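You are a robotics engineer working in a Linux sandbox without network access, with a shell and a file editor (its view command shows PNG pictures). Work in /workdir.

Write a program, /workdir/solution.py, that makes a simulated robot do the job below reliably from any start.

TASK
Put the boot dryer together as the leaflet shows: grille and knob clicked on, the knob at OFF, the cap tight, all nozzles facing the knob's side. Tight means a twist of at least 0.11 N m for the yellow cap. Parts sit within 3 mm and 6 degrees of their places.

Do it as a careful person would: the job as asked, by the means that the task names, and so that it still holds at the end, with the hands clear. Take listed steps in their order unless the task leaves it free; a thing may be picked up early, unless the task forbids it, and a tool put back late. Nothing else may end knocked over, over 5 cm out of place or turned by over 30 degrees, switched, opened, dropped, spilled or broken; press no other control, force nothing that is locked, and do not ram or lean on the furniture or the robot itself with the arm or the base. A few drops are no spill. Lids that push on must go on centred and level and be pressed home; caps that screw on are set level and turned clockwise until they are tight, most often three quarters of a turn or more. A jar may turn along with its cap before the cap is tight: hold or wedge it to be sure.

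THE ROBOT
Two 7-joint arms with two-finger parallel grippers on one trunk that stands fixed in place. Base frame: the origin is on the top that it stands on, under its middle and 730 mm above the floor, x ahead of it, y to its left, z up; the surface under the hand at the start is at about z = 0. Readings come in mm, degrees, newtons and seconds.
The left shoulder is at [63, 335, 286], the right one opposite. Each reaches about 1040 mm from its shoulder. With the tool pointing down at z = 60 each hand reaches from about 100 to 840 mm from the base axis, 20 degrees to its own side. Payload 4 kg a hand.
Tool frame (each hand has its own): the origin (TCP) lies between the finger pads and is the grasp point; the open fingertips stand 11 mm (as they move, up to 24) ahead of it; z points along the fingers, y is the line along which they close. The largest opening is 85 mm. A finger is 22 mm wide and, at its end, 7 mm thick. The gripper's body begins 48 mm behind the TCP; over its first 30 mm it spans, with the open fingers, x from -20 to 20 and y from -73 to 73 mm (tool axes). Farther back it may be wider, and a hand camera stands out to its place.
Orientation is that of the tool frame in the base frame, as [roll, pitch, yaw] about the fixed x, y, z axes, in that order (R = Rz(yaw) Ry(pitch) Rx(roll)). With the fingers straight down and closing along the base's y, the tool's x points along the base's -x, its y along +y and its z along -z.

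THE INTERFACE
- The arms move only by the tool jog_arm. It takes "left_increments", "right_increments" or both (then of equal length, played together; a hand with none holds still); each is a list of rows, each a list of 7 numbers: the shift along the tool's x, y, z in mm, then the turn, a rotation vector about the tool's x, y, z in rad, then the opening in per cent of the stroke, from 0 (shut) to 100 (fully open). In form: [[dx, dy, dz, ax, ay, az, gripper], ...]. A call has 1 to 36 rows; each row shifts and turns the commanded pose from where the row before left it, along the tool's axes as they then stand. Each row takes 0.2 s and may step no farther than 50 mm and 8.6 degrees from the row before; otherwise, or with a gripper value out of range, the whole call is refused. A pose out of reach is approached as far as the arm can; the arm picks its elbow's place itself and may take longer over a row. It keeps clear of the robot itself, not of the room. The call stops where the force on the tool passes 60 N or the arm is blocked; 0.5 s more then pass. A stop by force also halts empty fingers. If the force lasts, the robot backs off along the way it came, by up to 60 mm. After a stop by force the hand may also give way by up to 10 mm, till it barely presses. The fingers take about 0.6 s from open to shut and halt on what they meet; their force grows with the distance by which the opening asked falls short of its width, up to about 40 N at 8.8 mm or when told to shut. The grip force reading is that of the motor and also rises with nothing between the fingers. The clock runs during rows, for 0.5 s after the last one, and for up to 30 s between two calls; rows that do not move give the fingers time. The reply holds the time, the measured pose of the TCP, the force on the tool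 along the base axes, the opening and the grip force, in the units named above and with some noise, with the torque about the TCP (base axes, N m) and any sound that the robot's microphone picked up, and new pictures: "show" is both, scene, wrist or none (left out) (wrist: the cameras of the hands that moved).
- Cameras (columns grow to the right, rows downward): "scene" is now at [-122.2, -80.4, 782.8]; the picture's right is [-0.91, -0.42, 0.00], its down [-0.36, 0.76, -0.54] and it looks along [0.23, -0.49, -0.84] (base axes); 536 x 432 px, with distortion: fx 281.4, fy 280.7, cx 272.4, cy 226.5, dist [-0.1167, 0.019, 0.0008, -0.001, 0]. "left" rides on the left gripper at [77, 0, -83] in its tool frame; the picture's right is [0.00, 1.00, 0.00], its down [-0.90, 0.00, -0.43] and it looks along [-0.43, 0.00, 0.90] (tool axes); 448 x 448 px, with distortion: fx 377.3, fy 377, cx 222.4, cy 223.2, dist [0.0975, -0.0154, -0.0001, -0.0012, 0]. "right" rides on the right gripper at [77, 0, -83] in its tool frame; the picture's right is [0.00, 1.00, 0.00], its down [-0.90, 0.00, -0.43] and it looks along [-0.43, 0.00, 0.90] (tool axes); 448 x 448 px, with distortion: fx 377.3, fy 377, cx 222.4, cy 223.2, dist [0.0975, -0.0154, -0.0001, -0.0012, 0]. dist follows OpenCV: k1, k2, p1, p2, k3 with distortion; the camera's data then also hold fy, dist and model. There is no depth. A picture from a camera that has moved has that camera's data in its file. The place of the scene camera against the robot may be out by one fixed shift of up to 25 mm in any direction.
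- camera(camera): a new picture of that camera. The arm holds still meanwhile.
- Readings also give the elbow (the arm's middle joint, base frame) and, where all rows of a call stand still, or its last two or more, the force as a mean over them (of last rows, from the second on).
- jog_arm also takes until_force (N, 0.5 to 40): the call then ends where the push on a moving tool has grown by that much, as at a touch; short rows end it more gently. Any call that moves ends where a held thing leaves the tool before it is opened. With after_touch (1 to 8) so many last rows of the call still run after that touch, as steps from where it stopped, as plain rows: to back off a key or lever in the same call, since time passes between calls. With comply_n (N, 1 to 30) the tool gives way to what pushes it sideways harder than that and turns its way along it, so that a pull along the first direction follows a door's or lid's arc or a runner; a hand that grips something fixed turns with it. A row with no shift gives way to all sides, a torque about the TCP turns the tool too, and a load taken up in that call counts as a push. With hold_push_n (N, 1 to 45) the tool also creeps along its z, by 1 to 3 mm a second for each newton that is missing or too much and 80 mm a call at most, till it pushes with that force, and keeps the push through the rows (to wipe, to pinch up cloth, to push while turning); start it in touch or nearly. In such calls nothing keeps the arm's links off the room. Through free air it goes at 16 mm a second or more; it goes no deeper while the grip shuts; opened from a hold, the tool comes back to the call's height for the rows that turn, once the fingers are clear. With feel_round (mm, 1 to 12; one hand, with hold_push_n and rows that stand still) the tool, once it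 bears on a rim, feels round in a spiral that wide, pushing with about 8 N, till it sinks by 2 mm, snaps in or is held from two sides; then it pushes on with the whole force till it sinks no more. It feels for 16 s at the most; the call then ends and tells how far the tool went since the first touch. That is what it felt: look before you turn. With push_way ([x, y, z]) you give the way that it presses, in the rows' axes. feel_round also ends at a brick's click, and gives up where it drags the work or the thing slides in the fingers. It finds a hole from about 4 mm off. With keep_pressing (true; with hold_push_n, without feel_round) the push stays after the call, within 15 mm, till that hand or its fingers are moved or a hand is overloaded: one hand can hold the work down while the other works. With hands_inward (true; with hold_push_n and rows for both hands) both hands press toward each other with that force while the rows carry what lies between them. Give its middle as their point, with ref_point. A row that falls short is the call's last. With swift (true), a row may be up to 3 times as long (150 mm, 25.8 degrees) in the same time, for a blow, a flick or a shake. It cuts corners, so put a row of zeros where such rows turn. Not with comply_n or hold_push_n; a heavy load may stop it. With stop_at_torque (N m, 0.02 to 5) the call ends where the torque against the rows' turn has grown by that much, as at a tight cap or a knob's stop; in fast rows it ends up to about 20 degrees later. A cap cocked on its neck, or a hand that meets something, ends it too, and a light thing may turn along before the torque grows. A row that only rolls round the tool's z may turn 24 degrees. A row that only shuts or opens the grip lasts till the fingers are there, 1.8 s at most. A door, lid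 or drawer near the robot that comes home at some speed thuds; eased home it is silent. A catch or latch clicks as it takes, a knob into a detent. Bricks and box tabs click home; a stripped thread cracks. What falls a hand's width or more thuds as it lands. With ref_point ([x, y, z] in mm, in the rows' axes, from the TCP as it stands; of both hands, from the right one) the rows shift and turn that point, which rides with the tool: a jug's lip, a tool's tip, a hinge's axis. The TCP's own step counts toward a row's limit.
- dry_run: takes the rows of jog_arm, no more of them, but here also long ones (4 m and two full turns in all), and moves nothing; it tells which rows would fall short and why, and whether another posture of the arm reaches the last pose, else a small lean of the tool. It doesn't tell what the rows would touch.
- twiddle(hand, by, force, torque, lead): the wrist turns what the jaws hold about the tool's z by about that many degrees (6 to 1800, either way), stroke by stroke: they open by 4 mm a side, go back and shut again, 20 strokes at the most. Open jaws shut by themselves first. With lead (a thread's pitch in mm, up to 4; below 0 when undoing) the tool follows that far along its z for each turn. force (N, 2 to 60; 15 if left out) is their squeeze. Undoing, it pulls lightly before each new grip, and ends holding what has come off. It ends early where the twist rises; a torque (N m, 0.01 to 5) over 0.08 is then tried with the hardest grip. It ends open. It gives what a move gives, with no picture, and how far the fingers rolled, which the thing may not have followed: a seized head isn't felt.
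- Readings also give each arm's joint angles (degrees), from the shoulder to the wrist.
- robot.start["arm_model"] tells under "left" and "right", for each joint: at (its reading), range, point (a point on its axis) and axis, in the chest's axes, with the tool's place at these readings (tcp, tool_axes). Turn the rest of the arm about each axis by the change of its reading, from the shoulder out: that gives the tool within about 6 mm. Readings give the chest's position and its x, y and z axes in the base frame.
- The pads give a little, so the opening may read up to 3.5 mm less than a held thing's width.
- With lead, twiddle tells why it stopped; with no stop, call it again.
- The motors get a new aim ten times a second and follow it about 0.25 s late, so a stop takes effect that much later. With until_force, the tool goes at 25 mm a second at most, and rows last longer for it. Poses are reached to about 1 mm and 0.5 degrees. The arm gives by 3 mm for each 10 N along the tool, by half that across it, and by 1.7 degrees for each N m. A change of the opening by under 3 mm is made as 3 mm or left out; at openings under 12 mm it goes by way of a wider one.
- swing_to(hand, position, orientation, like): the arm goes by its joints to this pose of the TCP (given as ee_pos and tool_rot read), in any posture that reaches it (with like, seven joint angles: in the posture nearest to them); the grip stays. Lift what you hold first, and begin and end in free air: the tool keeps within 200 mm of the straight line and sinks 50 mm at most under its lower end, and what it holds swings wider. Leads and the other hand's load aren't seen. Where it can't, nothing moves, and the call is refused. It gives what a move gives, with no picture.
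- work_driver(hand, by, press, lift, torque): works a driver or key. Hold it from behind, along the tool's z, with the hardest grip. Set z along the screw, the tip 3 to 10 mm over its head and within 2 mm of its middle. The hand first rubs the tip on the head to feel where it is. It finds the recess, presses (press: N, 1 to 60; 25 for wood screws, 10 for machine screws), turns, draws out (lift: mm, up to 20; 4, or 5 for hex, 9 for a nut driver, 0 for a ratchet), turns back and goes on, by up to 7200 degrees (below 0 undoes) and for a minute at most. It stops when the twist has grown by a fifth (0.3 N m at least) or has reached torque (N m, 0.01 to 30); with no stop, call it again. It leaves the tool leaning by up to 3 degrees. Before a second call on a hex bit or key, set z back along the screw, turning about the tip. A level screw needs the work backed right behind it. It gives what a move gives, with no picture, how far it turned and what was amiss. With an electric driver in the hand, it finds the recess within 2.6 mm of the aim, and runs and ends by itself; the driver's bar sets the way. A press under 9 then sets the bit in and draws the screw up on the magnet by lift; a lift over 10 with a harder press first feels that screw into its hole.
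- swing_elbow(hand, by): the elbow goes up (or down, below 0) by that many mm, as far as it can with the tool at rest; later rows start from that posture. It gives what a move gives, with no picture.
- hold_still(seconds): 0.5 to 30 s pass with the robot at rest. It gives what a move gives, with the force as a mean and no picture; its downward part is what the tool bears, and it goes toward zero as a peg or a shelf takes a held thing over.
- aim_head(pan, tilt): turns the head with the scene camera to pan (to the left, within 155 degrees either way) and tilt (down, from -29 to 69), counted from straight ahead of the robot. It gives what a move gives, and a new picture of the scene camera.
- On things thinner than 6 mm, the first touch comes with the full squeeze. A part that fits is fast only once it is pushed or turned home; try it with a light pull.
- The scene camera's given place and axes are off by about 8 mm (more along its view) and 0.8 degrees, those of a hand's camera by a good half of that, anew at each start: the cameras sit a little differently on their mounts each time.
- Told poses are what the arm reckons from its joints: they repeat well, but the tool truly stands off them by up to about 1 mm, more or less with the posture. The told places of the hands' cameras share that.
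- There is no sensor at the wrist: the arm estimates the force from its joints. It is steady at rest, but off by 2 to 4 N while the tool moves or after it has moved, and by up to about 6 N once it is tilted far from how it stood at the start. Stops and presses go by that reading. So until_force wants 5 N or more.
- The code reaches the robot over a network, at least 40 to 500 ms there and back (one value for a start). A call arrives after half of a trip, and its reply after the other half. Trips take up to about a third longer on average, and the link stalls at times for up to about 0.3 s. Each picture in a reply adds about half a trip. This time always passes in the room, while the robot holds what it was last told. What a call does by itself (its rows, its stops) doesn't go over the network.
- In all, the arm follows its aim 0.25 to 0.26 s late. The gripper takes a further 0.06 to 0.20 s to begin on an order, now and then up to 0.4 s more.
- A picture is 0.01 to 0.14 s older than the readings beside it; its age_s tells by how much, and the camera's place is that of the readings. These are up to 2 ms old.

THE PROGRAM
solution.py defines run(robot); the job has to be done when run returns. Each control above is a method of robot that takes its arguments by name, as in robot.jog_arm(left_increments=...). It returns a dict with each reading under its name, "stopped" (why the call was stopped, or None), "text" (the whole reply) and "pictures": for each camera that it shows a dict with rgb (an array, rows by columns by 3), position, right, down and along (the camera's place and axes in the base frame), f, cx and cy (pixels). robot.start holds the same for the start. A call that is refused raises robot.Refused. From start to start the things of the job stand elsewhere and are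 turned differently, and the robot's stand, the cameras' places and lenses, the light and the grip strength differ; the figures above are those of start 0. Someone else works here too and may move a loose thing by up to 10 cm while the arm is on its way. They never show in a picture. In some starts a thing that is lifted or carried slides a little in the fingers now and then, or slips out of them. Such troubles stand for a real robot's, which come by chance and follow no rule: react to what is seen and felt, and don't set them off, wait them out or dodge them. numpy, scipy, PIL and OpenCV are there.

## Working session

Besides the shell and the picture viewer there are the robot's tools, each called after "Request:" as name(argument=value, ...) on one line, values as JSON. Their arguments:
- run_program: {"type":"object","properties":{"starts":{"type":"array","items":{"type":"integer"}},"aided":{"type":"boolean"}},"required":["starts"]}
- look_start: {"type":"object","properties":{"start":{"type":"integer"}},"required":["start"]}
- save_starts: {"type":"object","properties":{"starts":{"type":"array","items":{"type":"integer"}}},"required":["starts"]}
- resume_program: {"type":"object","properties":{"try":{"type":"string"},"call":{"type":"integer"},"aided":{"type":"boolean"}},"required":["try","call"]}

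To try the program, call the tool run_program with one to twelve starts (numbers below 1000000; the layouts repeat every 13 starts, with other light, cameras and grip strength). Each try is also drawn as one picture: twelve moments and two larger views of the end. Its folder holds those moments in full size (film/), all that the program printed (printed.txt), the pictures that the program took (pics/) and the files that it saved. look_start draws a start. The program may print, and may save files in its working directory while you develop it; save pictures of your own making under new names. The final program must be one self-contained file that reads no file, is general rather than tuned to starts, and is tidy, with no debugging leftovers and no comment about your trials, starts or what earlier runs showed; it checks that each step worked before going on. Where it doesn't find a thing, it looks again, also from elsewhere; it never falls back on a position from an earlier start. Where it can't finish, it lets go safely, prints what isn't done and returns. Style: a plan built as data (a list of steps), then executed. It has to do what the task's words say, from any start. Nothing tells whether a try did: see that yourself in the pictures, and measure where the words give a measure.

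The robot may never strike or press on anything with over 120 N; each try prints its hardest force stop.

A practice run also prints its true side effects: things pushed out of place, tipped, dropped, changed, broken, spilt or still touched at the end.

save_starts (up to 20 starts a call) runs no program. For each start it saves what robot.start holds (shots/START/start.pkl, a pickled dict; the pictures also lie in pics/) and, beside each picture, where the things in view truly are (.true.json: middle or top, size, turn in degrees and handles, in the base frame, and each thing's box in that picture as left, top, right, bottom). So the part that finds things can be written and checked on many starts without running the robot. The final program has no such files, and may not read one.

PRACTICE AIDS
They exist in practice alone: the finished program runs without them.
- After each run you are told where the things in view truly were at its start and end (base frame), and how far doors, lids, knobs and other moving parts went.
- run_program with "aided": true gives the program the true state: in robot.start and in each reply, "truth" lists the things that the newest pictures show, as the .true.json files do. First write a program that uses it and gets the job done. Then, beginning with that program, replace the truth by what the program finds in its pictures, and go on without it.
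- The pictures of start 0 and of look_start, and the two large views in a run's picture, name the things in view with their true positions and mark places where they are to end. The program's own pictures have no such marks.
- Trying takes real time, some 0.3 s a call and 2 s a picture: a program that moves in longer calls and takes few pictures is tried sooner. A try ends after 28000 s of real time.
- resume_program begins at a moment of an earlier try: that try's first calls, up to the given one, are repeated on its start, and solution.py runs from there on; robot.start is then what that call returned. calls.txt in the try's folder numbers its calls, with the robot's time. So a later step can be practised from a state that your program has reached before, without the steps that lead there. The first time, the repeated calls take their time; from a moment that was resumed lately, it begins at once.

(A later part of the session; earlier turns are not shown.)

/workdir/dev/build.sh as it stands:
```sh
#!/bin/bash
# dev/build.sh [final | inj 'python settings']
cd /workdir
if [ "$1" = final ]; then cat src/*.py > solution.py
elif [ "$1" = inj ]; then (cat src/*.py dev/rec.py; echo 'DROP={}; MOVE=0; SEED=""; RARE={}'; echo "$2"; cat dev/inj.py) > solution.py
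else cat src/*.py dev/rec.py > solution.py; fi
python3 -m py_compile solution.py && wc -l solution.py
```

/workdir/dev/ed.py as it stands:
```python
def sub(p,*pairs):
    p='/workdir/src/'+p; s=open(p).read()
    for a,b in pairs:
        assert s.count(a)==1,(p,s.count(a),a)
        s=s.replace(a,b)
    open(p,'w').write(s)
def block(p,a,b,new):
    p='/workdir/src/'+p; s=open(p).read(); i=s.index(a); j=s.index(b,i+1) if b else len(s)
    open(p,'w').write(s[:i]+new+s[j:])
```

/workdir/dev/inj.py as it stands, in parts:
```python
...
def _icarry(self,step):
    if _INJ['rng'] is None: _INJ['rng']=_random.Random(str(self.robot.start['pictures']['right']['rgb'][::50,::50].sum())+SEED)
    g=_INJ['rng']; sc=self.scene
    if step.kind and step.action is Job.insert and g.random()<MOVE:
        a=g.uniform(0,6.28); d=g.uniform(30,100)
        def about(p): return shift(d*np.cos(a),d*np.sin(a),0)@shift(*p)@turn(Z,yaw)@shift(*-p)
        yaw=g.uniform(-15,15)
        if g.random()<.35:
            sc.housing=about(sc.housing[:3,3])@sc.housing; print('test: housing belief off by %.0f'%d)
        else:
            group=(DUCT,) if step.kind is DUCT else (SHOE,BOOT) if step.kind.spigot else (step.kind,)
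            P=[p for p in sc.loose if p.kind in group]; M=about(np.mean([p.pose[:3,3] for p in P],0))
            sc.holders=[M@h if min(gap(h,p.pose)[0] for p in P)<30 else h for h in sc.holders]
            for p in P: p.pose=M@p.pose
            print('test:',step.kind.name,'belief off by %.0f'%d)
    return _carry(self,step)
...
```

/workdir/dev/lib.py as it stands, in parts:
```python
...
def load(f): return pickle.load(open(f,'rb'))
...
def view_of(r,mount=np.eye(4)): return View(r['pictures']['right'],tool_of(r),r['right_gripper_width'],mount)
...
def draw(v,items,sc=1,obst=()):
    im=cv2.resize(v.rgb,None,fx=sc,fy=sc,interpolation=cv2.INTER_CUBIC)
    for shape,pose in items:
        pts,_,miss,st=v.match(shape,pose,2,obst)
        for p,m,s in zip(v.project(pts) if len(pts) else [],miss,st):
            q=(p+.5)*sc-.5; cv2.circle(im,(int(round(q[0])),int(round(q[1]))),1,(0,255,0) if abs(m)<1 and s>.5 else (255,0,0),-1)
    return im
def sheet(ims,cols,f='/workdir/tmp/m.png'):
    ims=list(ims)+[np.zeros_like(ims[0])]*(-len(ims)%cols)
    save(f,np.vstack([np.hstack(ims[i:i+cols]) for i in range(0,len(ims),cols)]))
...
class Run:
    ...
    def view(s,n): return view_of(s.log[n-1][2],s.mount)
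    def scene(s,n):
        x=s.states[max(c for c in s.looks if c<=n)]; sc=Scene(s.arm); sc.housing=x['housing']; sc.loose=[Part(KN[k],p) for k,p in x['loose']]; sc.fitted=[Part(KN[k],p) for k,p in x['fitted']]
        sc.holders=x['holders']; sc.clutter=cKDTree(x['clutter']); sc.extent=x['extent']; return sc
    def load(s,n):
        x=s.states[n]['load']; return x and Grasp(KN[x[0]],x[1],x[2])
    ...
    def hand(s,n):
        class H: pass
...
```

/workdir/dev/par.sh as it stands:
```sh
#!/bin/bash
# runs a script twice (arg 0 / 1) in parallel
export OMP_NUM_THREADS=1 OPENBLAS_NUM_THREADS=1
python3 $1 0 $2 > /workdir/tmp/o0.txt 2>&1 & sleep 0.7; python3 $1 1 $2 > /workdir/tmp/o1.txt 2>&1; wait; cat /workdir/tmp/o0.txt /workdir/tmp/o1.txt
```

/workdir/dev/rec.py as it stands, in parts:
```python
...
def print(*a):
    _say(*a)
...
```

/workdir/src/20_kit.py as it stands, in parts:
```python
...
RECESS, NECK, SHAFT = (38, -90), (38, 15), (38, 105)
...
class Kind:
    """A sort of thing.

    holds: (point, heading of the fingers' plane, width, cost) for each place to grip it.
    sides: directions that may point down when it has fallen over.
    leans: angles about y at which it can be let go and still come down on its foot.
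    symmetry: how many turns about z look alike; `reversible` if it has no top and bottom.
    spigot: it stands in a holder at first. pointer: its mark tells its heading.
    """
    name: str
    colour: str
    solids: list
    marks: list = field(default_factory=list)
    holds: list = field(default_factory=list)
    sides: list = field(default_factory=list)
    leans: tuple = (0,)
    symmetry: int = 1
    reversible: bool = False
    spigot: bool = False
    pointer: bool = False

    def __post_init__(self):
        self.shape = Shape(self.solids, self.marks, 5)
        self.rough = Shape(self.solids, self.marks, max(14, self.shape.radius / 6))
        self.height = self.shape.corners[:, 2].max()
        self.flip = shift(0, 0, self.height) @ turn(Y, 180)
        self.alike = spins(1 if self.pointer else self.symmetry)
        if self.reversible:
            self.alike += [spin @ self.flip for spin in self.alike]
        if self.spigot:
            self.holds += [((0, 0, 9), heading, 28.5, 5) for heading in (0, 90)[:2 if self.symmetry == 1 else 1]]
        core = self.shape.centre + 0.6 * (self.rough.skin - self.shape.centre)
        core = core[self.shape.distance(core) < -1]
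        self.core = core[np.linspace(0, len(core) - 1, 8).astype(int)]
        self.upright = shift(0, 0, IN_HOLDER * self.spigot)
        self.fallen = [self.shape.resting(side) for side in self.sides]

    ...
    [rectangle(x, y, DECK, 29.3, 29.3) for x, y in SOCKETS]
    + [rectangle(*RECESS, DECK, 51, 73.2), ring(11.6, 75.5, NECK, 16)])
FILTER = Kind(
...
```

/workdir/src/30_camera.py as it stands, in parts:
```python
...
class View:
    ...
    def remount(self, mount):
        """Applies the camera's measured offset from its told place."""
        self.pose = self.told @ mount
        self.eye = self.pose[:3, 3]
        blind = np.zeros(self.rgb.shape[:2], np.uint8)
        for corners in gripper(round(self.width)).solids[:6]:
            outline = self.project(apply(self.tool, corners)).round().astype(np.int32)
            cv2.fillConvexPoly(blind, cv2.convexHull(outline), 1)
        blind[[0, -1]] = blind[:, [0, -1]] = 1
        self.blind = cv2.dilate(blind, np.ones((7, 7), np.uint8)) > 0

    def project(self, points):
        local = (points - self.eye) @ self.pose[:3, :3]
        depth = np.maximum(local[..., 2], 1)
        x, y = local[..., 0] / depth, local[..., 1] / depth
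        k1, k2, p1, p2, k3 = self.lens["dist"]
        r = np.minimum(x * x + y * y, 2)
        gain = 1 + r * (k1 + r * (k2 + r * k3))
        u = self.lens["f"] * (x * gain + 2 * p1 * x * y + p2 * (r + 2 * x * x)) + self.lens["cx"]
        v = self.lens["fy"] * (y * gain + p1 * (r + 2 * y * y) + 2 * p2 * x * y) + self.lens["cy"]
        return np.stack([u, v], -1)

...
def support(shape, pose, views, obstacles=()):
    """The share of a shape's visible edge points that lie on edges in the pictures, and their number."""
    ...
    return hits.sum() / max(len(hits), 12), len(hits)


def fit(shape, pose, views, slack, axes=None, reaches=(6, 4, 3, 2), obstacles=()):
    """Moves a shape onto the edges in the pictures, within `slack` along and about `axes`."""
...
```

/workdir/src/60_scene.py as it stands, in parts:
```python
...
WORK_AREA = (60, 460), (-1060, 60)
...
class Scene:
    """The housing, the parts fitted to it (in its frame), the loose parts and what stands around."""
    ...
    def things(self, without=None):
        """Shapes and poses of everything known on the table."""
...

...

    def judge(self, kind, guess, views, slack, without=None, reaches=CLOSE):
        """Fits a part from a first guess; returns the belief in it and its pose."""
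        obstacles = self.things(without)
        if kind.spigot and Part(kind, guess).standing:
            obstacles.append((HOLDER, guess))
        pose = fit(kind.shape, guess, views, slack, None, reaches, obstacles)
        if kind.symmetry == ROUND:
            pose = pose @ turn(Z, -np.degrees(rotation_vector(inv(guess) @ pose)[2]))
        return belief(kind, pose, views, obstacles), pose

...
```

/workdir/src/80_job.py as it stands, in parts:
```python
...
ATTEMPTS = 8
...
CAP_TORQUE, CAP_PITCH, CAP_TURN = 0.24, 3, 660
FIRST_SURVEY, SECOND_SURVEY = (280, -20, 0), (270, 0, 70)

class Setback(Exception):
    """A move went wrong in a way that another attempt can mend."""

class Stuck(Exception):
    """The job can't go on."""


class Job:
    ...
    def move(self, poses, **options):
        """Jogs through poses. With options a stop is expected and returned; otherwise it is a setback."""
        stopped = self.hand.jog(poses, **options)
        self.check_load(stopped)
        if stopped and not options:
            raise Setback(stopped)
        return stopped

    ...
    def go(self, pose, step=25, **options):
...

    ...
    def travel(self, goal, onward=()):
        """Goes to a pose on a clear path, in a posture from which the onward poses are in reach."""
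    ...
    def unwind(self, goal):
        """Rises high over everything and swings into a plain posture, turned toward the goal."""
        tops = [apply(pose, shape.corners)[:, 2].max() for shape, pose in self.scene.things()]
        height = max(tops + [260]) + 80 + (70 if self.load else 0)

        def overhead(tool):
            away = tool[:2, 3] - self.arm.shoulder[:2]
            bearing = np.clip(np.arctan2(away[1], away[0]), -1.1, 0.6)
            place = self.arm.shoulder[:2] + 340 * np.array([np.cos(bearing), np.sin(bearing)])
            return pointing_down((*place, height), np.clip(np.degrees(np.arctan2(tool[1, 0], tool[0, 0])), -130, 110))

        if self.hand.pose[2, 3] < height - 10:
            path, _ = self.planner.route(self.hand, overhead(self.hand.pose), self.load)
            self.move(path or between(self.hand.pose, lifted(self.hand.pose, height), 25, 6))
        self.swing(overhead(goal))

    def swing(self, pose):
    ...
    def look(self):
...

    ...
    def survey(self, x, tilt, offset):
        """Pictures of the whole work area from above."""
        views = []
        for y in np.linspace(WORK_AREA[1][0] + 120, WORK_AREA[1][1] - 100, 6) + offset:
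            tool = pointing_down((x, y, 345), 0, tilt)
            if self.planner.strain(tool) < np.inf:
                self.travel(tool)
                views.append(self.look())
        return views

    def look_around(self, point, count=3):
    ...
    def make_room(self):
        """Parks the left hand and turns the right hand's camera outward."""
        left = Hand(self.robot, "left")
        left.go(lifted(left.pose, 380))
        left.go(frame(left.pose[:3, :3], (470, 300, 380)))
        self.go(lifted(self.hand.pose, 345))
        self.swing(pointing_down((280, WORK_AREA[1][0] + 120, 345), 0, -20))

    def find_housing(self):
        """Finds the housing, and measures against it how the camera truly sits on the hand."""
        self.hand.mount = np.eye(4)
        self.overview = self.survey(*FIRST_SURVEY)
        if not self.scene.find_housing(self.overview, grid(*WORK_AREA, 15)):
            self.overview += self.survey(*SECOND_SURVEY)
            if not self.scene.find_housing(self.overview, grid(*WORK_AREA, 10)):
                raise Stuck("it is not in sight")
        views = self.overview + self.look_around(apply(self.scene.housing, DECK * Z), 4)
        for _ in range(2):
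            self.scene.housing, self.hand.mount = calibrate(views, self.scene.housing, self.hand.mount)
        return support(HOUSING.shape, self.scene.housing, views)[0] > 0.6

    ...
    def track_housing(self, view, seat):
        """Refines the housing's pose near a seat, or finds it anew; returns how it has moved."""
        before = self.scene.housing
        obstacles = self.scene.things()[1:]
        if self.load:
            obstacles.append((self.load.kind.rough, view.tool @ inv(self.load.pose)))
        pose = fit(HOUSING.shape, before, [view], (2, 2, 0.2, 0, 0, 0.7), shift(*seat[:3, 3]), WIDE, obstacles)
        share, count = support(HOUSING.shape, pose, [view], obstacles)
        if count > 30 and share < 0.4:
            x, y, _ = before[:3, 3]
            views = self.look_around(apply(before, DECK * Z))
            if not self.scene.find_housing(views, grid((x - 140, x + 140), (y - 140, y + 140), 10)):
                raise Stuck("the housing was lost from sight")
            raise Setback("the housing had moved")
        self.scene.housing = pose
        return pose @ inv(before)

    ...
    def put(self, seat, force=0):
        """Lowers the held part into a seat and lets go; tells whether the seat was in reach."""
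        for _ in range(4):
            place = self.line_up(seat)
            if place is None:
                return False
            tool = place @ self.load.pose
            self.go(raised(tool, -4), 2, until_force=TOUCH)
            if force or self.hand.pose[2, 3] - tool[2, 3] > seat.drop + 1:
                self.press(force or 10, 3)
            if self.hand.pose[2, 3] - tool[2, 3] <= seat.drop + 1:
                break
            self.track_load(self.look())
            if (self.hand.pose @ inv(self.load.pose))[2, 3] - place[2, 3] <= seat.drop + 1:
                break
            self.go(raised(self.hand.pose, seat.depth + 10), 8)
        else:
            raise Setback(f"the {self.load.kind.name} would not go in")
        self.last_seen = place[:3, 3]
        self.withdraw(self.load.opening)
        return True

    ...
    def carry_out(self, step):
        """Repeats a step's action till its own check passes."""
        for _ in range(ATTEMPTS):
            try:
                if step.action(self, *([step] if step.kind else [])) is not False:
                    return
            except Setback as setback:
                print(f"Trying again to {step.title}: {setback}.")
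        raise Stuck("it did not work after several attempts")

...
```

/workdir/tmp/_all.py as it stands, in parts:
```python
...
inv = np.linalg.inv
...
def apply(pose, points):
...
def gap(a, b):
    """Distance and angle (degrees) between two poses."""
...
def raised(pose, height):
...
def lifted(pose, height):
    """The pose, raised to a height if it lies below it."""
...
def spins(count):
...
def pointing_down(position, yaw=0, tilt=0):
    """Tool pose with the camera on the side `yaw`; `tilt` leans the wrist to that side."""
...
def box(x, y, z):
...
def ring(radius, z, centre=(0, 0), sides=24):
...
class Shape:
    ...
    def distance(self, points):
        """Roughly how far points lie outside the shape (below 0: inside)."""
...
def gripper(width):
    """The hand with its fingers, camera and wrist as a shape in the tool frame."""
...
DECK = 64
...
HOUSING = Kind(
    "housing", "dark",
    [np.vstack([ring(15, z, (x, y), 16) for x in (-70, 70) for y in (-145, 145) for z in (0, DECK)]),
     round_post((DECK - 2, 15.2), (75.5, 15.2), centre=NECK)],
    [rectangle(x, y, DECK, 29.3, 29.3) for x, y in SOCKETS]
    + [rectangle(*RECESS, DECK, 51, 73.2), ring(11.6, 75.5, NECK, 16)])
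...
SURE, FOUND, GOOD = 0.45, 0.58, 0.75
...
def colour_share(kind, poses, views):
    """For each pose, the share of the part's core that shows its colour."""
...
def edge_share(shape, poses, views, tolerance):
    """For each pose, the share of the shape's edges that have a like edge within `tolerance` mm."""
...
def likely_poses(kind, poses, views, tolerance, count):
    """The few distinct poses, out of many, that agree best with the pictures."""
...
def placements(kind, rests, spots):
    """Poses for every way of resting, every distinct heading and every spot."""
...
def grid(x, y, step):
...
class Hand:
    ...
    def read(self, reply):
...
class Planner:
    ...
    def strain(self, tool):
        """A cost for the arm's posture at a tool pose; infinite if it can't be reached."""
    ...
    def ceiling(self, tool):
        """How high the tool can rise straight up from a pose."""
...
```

View /workdir/tmp/m.png

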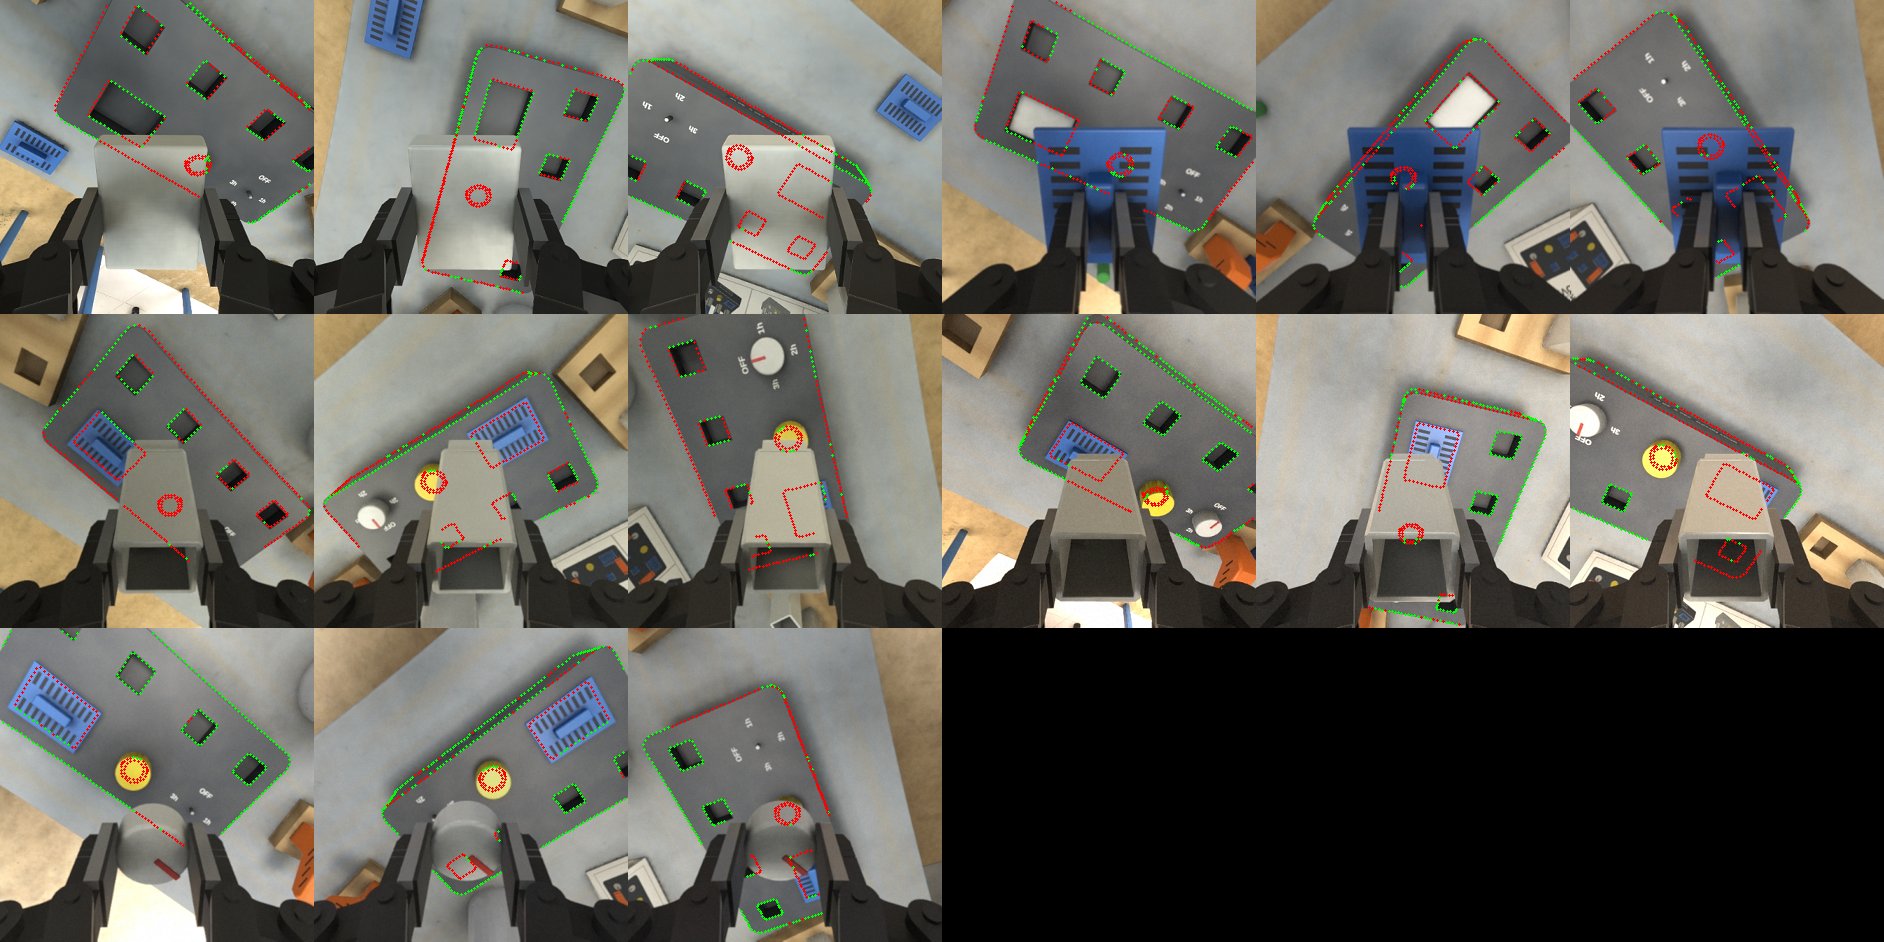

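```bash
cd /workdir && cp -r src tmp/src_023 && cat > tmp/e.py <<'EOF'
exec(open('/workdir/dev/ed.py').read())
block('30_camera.py','        blind = np.zeros(self.rgb','    def project','''        self.blind = np.pad(np.zeros(self.size[::-1] - 8, bool), 4, constant_values=True)
        self.cover(gripper(round(self.width)).solids[:6], self.tool)

    def cover(self, solids, pose):
        """Marks what lies behind these solids as not seen."""
        mask = np.zeros(self.blind.shape, np.uint8)
        for corners in solids:
            outline = self.project(apply(pose, corners)).round().astype(np.int32)
            cv2.fillConvexPoly(mask, cv2.convexHull(outline), 1)
        self.blind |= cv2.dilate(mask, np.ones((7, 7), np.uint8)) > 0

''')
block('60_scene.py','    def find_housing','    def judge','''    def find_housing(self, views, step):
        """Searches the pictures for the housing, on a grid of this step; tells whether it was found."""
        guesses = likely_poses(HOUSING, placements(HOUSING, [np.eye(4)], grid(*WORK_AREA, step)), views, 10, 8)
        best, found = 0.36, None
        for guess, spin in itertools.product(guesses + [self.housing] * (self.housing is not None), spins(2)):
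            pose = fit(HOUSING.shape, guess @ spin, views, (15, 15, 10, 0, 0, 6), reaches=(10, 8, 6, 4, 3))
            fitted = [(part.kind.rough, pose @ part.pose) for part in self.fitted]
            share, count = support(HOUSING.shape, pose, views, fitted)
            if share > best and count > 100:
                best, found = share, raised(pose, -pose[2, 3])
        if found is not None:
            self.housing = found
        return found is not None

''')
sub('80_job.py',
('''class Stuck(Exception):''','''class Astray(Setback):
    """A setback that may mean that the housing has been moved."""


class Stuck(Exception):'''),
('''        if stopped and not options:
            raise Setback(stopped)''','''        if stopped and not options:
            raise Astray(stopped)'''),
('''FIRST_SURVEY, SECOND_SURVEY =''','''SURVEY_HEIGHT, LOAD_HANG = 345, 70
FIRST_SURVEY, SECOND_SURVEY ='''),
("height = max(tops + [260]) + 80 + (70 if self.load else 0)","height = max(tops + [260]) + 80 + (LOAD_HANG if self.load else 0)"),
('''            tool = pointing_down((x, y, 345), 0, tilt)
            if self.planner.strain(tool) < np.inf:
                self.travel(tool)
                views.append(self.look())
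''','''            tool = pointing_down((x, y, SURVEY_HEIGHT + (LOAD_HANG if self.load else 0)), 0, tilt)
            if self.planner.strain(tool) < np.inf:
                self.travel(tool)
                views.append(self.look())
                if self.load:
                    views[-1].cover(self.load.kind.solids, self.hand.pose @ inv(self.load.pose))
'''),
('''        self.go(lifted(self.hand.pose, 345))
        self.swing(pointing_down((280, WORK_AREA[1][0] + 120, 345), 0, -20))
''','''        self.go(lifted(self.hand.pose, SURVEY_HEIGHT))
        self.swing(pointing_down((280, WORK_AREA[1][0] + 120, SURVEY_HEIGHT), 0, -20))

    def spot_housing(self):
        """Rises and looks for the housing from above, a second time if need be; returns the pictures."""
        if self.hand.pose[2, 3] < SURVEY_HEIGHT - 20:
            self.go(lifted(self.hand.pose, min(SURVEY_HEIGHT, self.planner.ceiling(self.hand.pose))))
        views = []
        for stance, step in ((FIRST_SURVEY, 15), (SECOND_SURVEY, 10)):
            views += self.survey(*stance)
            if self.scene.find_housing(views, step):
                return views
        raise Stuck("the housing is not in sight")
'''),
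('''        self.overview = self.survey(*FIRST_SURVEY)
        if not self.scene.find_housing(self.overview, grid(*WORK_AREA, 15)):
            self.overview += self.survey(*SECOND_SURVEY)
            if not self.scene.find_housing(self.overview, grid(*WORK_AREA, 10)):
                raise Stuck("it is not in sight")
''','''        self.overview = self.spot_housing()
'''),
('''"""Refines the housing's pose near a seat, or finds it anew; returns how it has moved."""''','''"""Refines the housing's pose near a seat; returns how it has moved."""'''),
('''            x, y, _ = before[:3, 3]
            views = self.look_around(apply(before, DECK * Z))
            if not self.scene.find_housing(views, grid((x - 140, x + 140), (y - 140, y + 140), 10)):
                raise Stuck("the housing was lost from sight")
            raise Setback("the housing had moved")
''','''            raise Astray("the housing was not where it had been seen")
'''),
('''raise Setback(f"the {self.load.kind.name} would not go in")''','''raise Astray(f"the {self.load.kind.name} would not go in")'''),
('''        for _ in range(ATTEMPTS):
            try:
                if step.action(self, *([step] if step.kind else [])) is not False:
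                    return
            except Setback as setback:
                print(f"Trying again to {step.title}: {setback}.")
''','''        astray = False
        for _ in range(ATTEMPTS):
            try:
                if astray and step.kind:
                    self.spot_housing()
                    astray = False
                if step.action(self, *([step] if step.kind else [])) is not False:
                    return
            except Setback as setback:
                print(f"Trying again to {step.title}: {setback}.")
                astray = astray or isinstance(setback, Astray)
'''))
EOF
python3 tmp/e.py && cat > tmp/h.py <<'EOF'
exec(open('/workdir/dev/lib.py').read())
import time
a=int(sys.argv[1])
cases=[('023_start6',41,47,26),('023_start10',67,73,50),('023_start7',261,267,246),('023_start9',245,251,230),('023_start8',170,178,155),('023_start8',98,106,85),('023_start7',38,46,24)]
for d,a0,b,c in cases[a::2]:
    R=Run(d); S=R.scene(c); true=S.housing; calls=[n for n in R.looks if a0<n<=b]; V=[R.view(n) for n in calls]
    for v,n in zip(V,calls):
        L=R.load(n); v.cover(L.kind.solids,v.tool@inv(L.pose))
    S.housing=R.scene(a0).housing; t=time.time(); ok=S.find_housing(V,15)
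    print(d,ok,np.round(gap(S.housing,true),1),np.round(support(HOUSING.shape,S.housing,V,S.things()[1:]),2),'%.0fs'%(time.time()-t),flush=True)
# surveys taken in mid-job
for d in sorted(glob.glob('/workdir/runs/02[023]_start*'))[a::2]:
    try: R=Run(os.path.basename(d))
    except Exception as e: continue
    notes=open(d+'/notes.txt').read().split('\n'); st=[int(l.split()[0][1:]) for l in notes if '> survey' in l]
    for n0 in st:
        if n0<30: continue
        calls=[n for n in R.looks if n>n0][:6]; calls=[n for n in calls if abs(R.view(n).tool[2,3]-345)<3]; V=[R.view(n) for n in calls]; S=R.scene(calls[-1]); true=S.housing; S.housing=None; t=time.time()
        ok=S.find_housing(V,15); print(os.path.basename(d),n0,len(V),'fitted',len(S.fitted),ok,ok and np.round(gap(S.housing,true),1),ok and np.round(support(HOUSING.shape,S.housing,V,S.things()[1:]),2),'%.0fs'%(time.time()-t),flush=True)
EOF
timeout 560 dev/par.sh tmp/h.py
```

```text
023_start6 True [1.4 0.1] [  0.81 674.  ] 6s
023_start7 True [1.9 0.1] [  0.78 627.  ] 5s
023_start8 True [0.2 0. ] [  0.79 655.  ] 5s
023_start7 True [1.7 0.1] [  0.76 767.  ] 8s
022_start0 478 6 fitted 13 True [0.5 0.2] [  0.8 571. ] 6s
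022_start0 524 6 fitted 14 False False False 6s
023_start10 True [1.1 0.1] [  0.79 728.  ] 5s
023_start9 True [0.5 0.1] [  0.71 689.  ] 6s
023_start8 True [0.6 0.1] [   0.78 1082.  ] 7s
022_start1 401 6 fitted 9 True [11.4  1.2] [  0.42 618.  ] 6s
022_start1 414 6 fitted 9 True [1.4 0. ] [  0.63 727.  ] 8s
022_start1 455 6 fitted 10 True [ 12.9 179.4] [  0.41 677.  ] 6s
022_start1 468 6 fitted 10 True [0.5 0.1] [  0.63 724.  ] 7s
```

```bash
cd /workdir && cat > tmp/h2.py <<'EOF'
exec(open('/workdir/dev/lib.py').read())
ims=[]
for d,n0 in (('022_start0',524),('022_start1',401),('022_start1',455)):
    R=Run(d); calls=[n for n in R.looks if n>n0][:6]; V=[R.view(n) for n in calls]; S=R.scene(calls[-1]); true=S.housing
    print(d,calls,'colour %.2f'%colour_share(HOUSING,true[None],V)[0],'edge %.2f'%edge_share(HOUSING.rough,true[None],V,10)[0],np.round(support(HOUSING.shape,true,V,S.things()[1:]),2))
    G=likely_poses(HOUSING, placements(HOUSING, [np.eye(4)], grid(*WORK_AREA, 15)), V, 10, 8); print([np.round(gap(g,true)).tolist() for g in G])
    ims+=[draw(v,[(HOUSING.shape,true)],0.7,S.things()[1:]) for v in V[:5]]
sheet(ims,5)
EOF
python3 tmp/h2.py
```

```text
022_start0 [527, 529, 531, 533, 535, 537] colour 0.33 edge 0.77 [  0.72 568.  ]
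[[642.0, 59.0], [639.0, 91.0], [644.0, 115.0], [629.0, 109.0], [629.0, 97.0], [97.0, 13.0], [626.0, 161.0], [626.0, 65.0]]
022_start1 [403, 405, 407, 409, 411, 414] colour 0.25 edge 0.85 [  0.6 628. ]
[[38.0, 177.0], [35.0, 171.0], [55.0, 177.0], [142.0, 81.0], [125.0, 177.0], [131.0, 87.0], [57.0, 177.0], [15.0, 177.0]]
022_start1 [457, 459, 461, 463, 465, 468] colour 0.25 edge 0.84 [  0.61 626.  ]
[[34.0, 172.0], [15.0, 178.0], [34.0, 176.0], [56.0, 178.0], [142.0, 88.0], [124.0, 176.0], [58.0, 176.0], [130.0, 94.0]]
```

View /workdir/tmp/m.png

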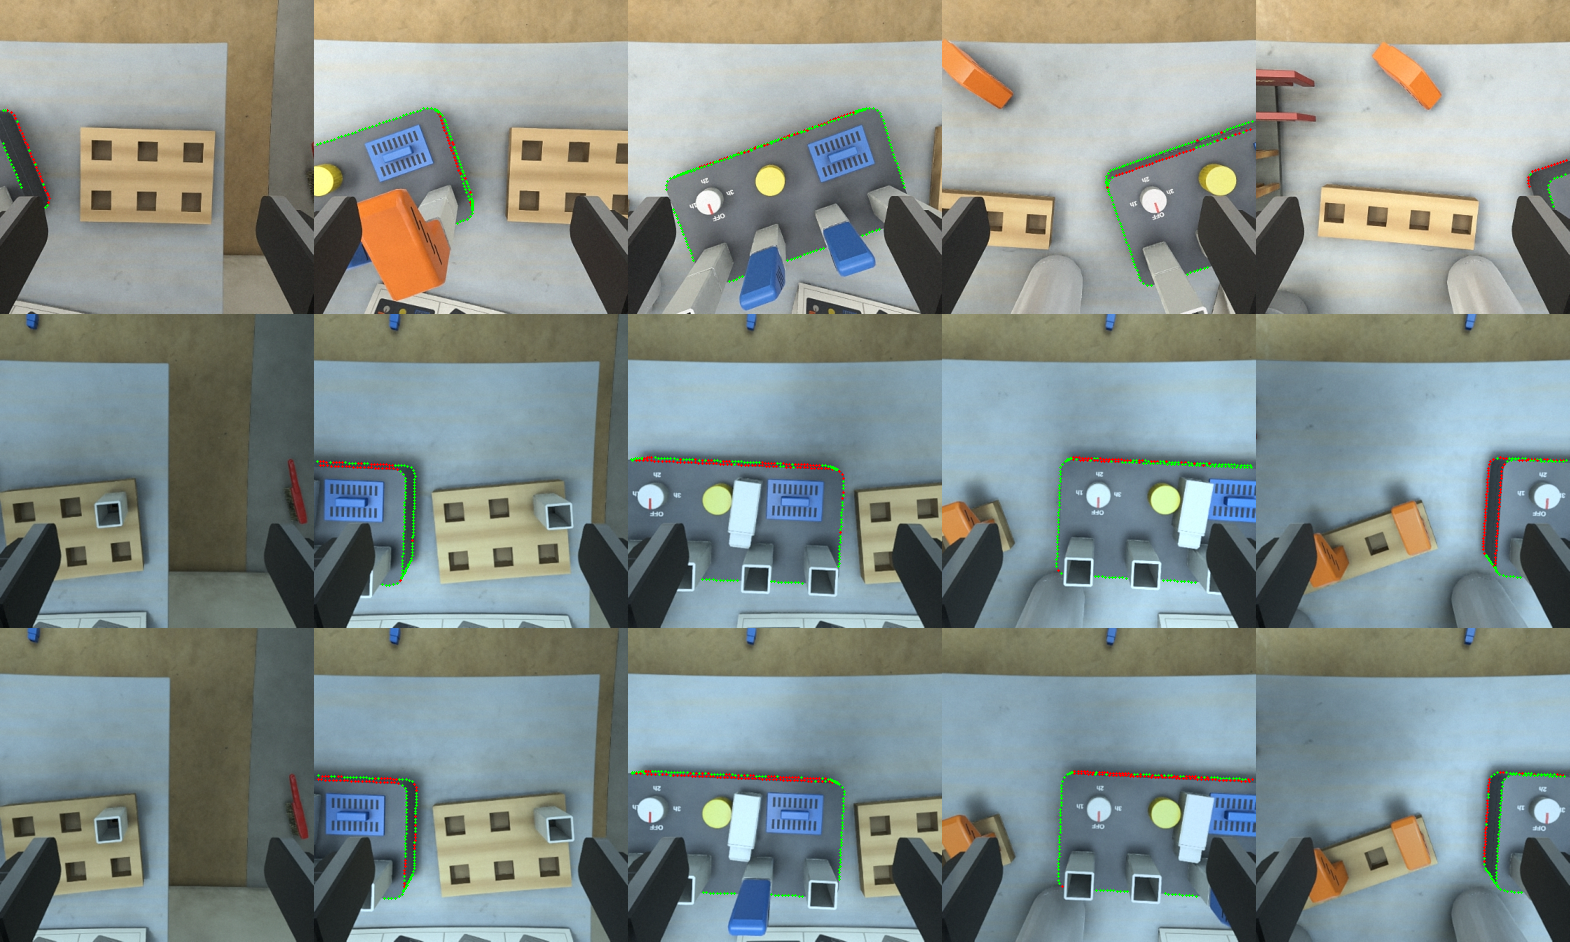

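```bash
cd /workdir && cat > tmp/e.py <<'EOF'
exec(open('/workdir/dev/ed.py').read())
sub('20_kit.py',
('''    spigot: it stands in a holder at first. pointer: its mark tells its heading.
''','''    spigot: it stands in a holder at first. pointer: its mark tells its heading.
    core: points inside it at which its colour is checked.
'''),
('''    pointer: bool = False

''','''    pointer: bool = False
    core: np.ndarray = None

'''),
('''        core = self.shape.centre + 0.6 * (self.rough.skin - self.shape.centre)
        core = core[self.shape.distance(core) < -1]
        self.core = core[np.linspace(0, len(core) - 1, 8).astype(int)]
''','''        if self.core is None:
            core = self.shape.centre + 0.6 * (self.rough.skin - self.shape.centre)
            core = core[self.shape.distance(core) < -1]
            self.core = core[np.linspace(0, len(core) - 1, 8).astype(int)]
'''),
('''ring(11.6, 75.5, NECK, 16)])''','''ring(11.6, 75.5, NECK, 16)],
    core=np.vstack([box((0, 68), (-145, -25, 60, 145), [DECK - 4]), box([-68], (-85, 85), [DECK - 4])]))'''))
block('60_scene.py','    def find_housing','    def judge','''    def find_housing(self, views, step):
        """Searches the pictures for the housing, on a grid of this step; tells whether it was found.

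        Fitted parts hide what tells its ends apart, so a housing seen before is taken not to be turned round.
        """
        guesses = likely_poses(HOUSING, placements(HOUSING, [np.eye(4)], grid(*WORK_AREA, step)), views, 10, 8)
        guesses = [guess @ spin for guess in guesses for spin in spins(2)]
        best, found = 0.36, None
        if self.housing is not None:
            best, guesses = SURE, [guess for guess in guesses + [self.housing] if gap(guess, self.housing)[1] < 90]
        for guess in guesses:
            pose = fit(HOUSING.shape, guess, views, (15, 15, 10, 0, 0, 6), reaches=(10, 8, 6, 4, 3))
            fitted = [(part.kind.rough, pose @ part.pose) for part in self.fitted]
            share, count = support(HOUSING.shape, pose, views, fitted)
            if share > best and count > 100:
                best, found = share, raised(pose, -pose[2, 3])
        if found is not None:
            self.housing = found
        return found is not None

''')
sub('80_job.py',("        self.hand.mount = np.eye(4)\n","        self.scene.housing, self.hand.mount = None, np.eye(4)\n"))
EOF
python3 tmp/e.py && sed -i 's/S.housing=None; t=time/S.housing=shift(40,-60,0)@true@turn(Z,20); t=time/' tmp/h.py && cat >> tmp/h.py <<'EOF'
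# first finds
for d in sorted(glob.glob('/workdir/runs/0[12][0238]_start*'))[a::2]:
    if not os.path.exists(d+'/states.pkl'): continue
    try: R=Run(os.path.basename(d)); true=[R.states[c]['housing'] for c in R.looks if R.states[c]['loose']][0]
    except Exception as e: continue
    if 'start6' in d or '023_start7' in d: true=R.states[R.looks[9]]['housing']
    V=[view_of(R.log[n-1][2]) for n in R.looks[:6]]; S=Scene(R.arm); ok=S.find_housing(V,15)
    print(os.path.basename(d),ok and np.round(gap(S.housing,true),1),end=' | ',flush=True)
EOF
timeout 570 dev/par.sh tmp/h.py
```

```text
023_start6 True [1.4 0.1] [  0.81 674.  ] 6s
023_start7 True [1.9 0.1] [  0.78 627.  ] 5s
023_start8 True [0.2 0. ] [  0.79 655.  ] 5s
023_start7 True [1.7 0.1] [  0.76 767.  ] 8s
022_start0 478 6 fitted 13 True [0.5 0.2] [  0.8 571. ] 6s
022_start0 524 6 fitted 14 True [0.7 0.1] [  0.8 566. ] 5s
018_start1 [2.8 0. ] | 018_start3 [4.9 0.1] | 020_start27 [6.2 0. ] | 020_start29 [7.8 0.5] | 020_start31 [4.1 0. ] | 020_start33 [2.3 0. ] | 020_start36 [5.9 0. ] | 022_start1 [2.7 0. ] | 022_start3 [4.8 0.1] | 022_start5 [0.4 0. ] | 023_start11 [3.4 0. ] | 023_start7 [0. 0.] | 023_start9 [3.2 0. ] | 023_start10 True [1.1 0.1] [  0.79 728.  ] 5s
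023_start9 True [0.5 0.1] [  0.71 689.  ] 5s
023_start8 True [0.6 0.1] [   0.78 1082.  ] 7s
022_start1 401 6 fitted 9 True [1.9 0.1] [  0.64 628.  ] 5s
022_start1 414 6 fitted 9 True [1.4 0. ] [  0.63 727.  ] 7s
022_start1 455 6 fitted 10 True [1.8 0. ] [  0.63 627.  ] 5s
022_start1 468 6 fitted 10 True [0.5 0.1] [  0.63 725.  ] 6s
018_start2 [3.4 0.1] | 020_start26 [1.8 0.1] | 020_start30 [4.5 0.1] | 020_start32 [3.2 0.1] | 020_start35 [7.  0.1] | 020_start37 [6.1 0. ] | 022_start0 [7.8 0. ] | 022_start2 [3.2 0.2] | 022_start4 [6.8 0. ] | 023_start10 [1.8 0. ] | 023_start6 [0. 0.] | 023_start8 [4.5 0.1] | 
```

```bash
cd /workdir && sed -i 's/if g.random()<.35:/if g.random()<RARE.get("housing",.35):/' dev/inj.py && dev/build.sh inj 'MOVE=0.14;RARE=dict(housing=1);DROP={"grille":.35,"knob":.35,"cap":.35,"filter":.3};SEED="n"'
```

```text
1886 solution.py
```

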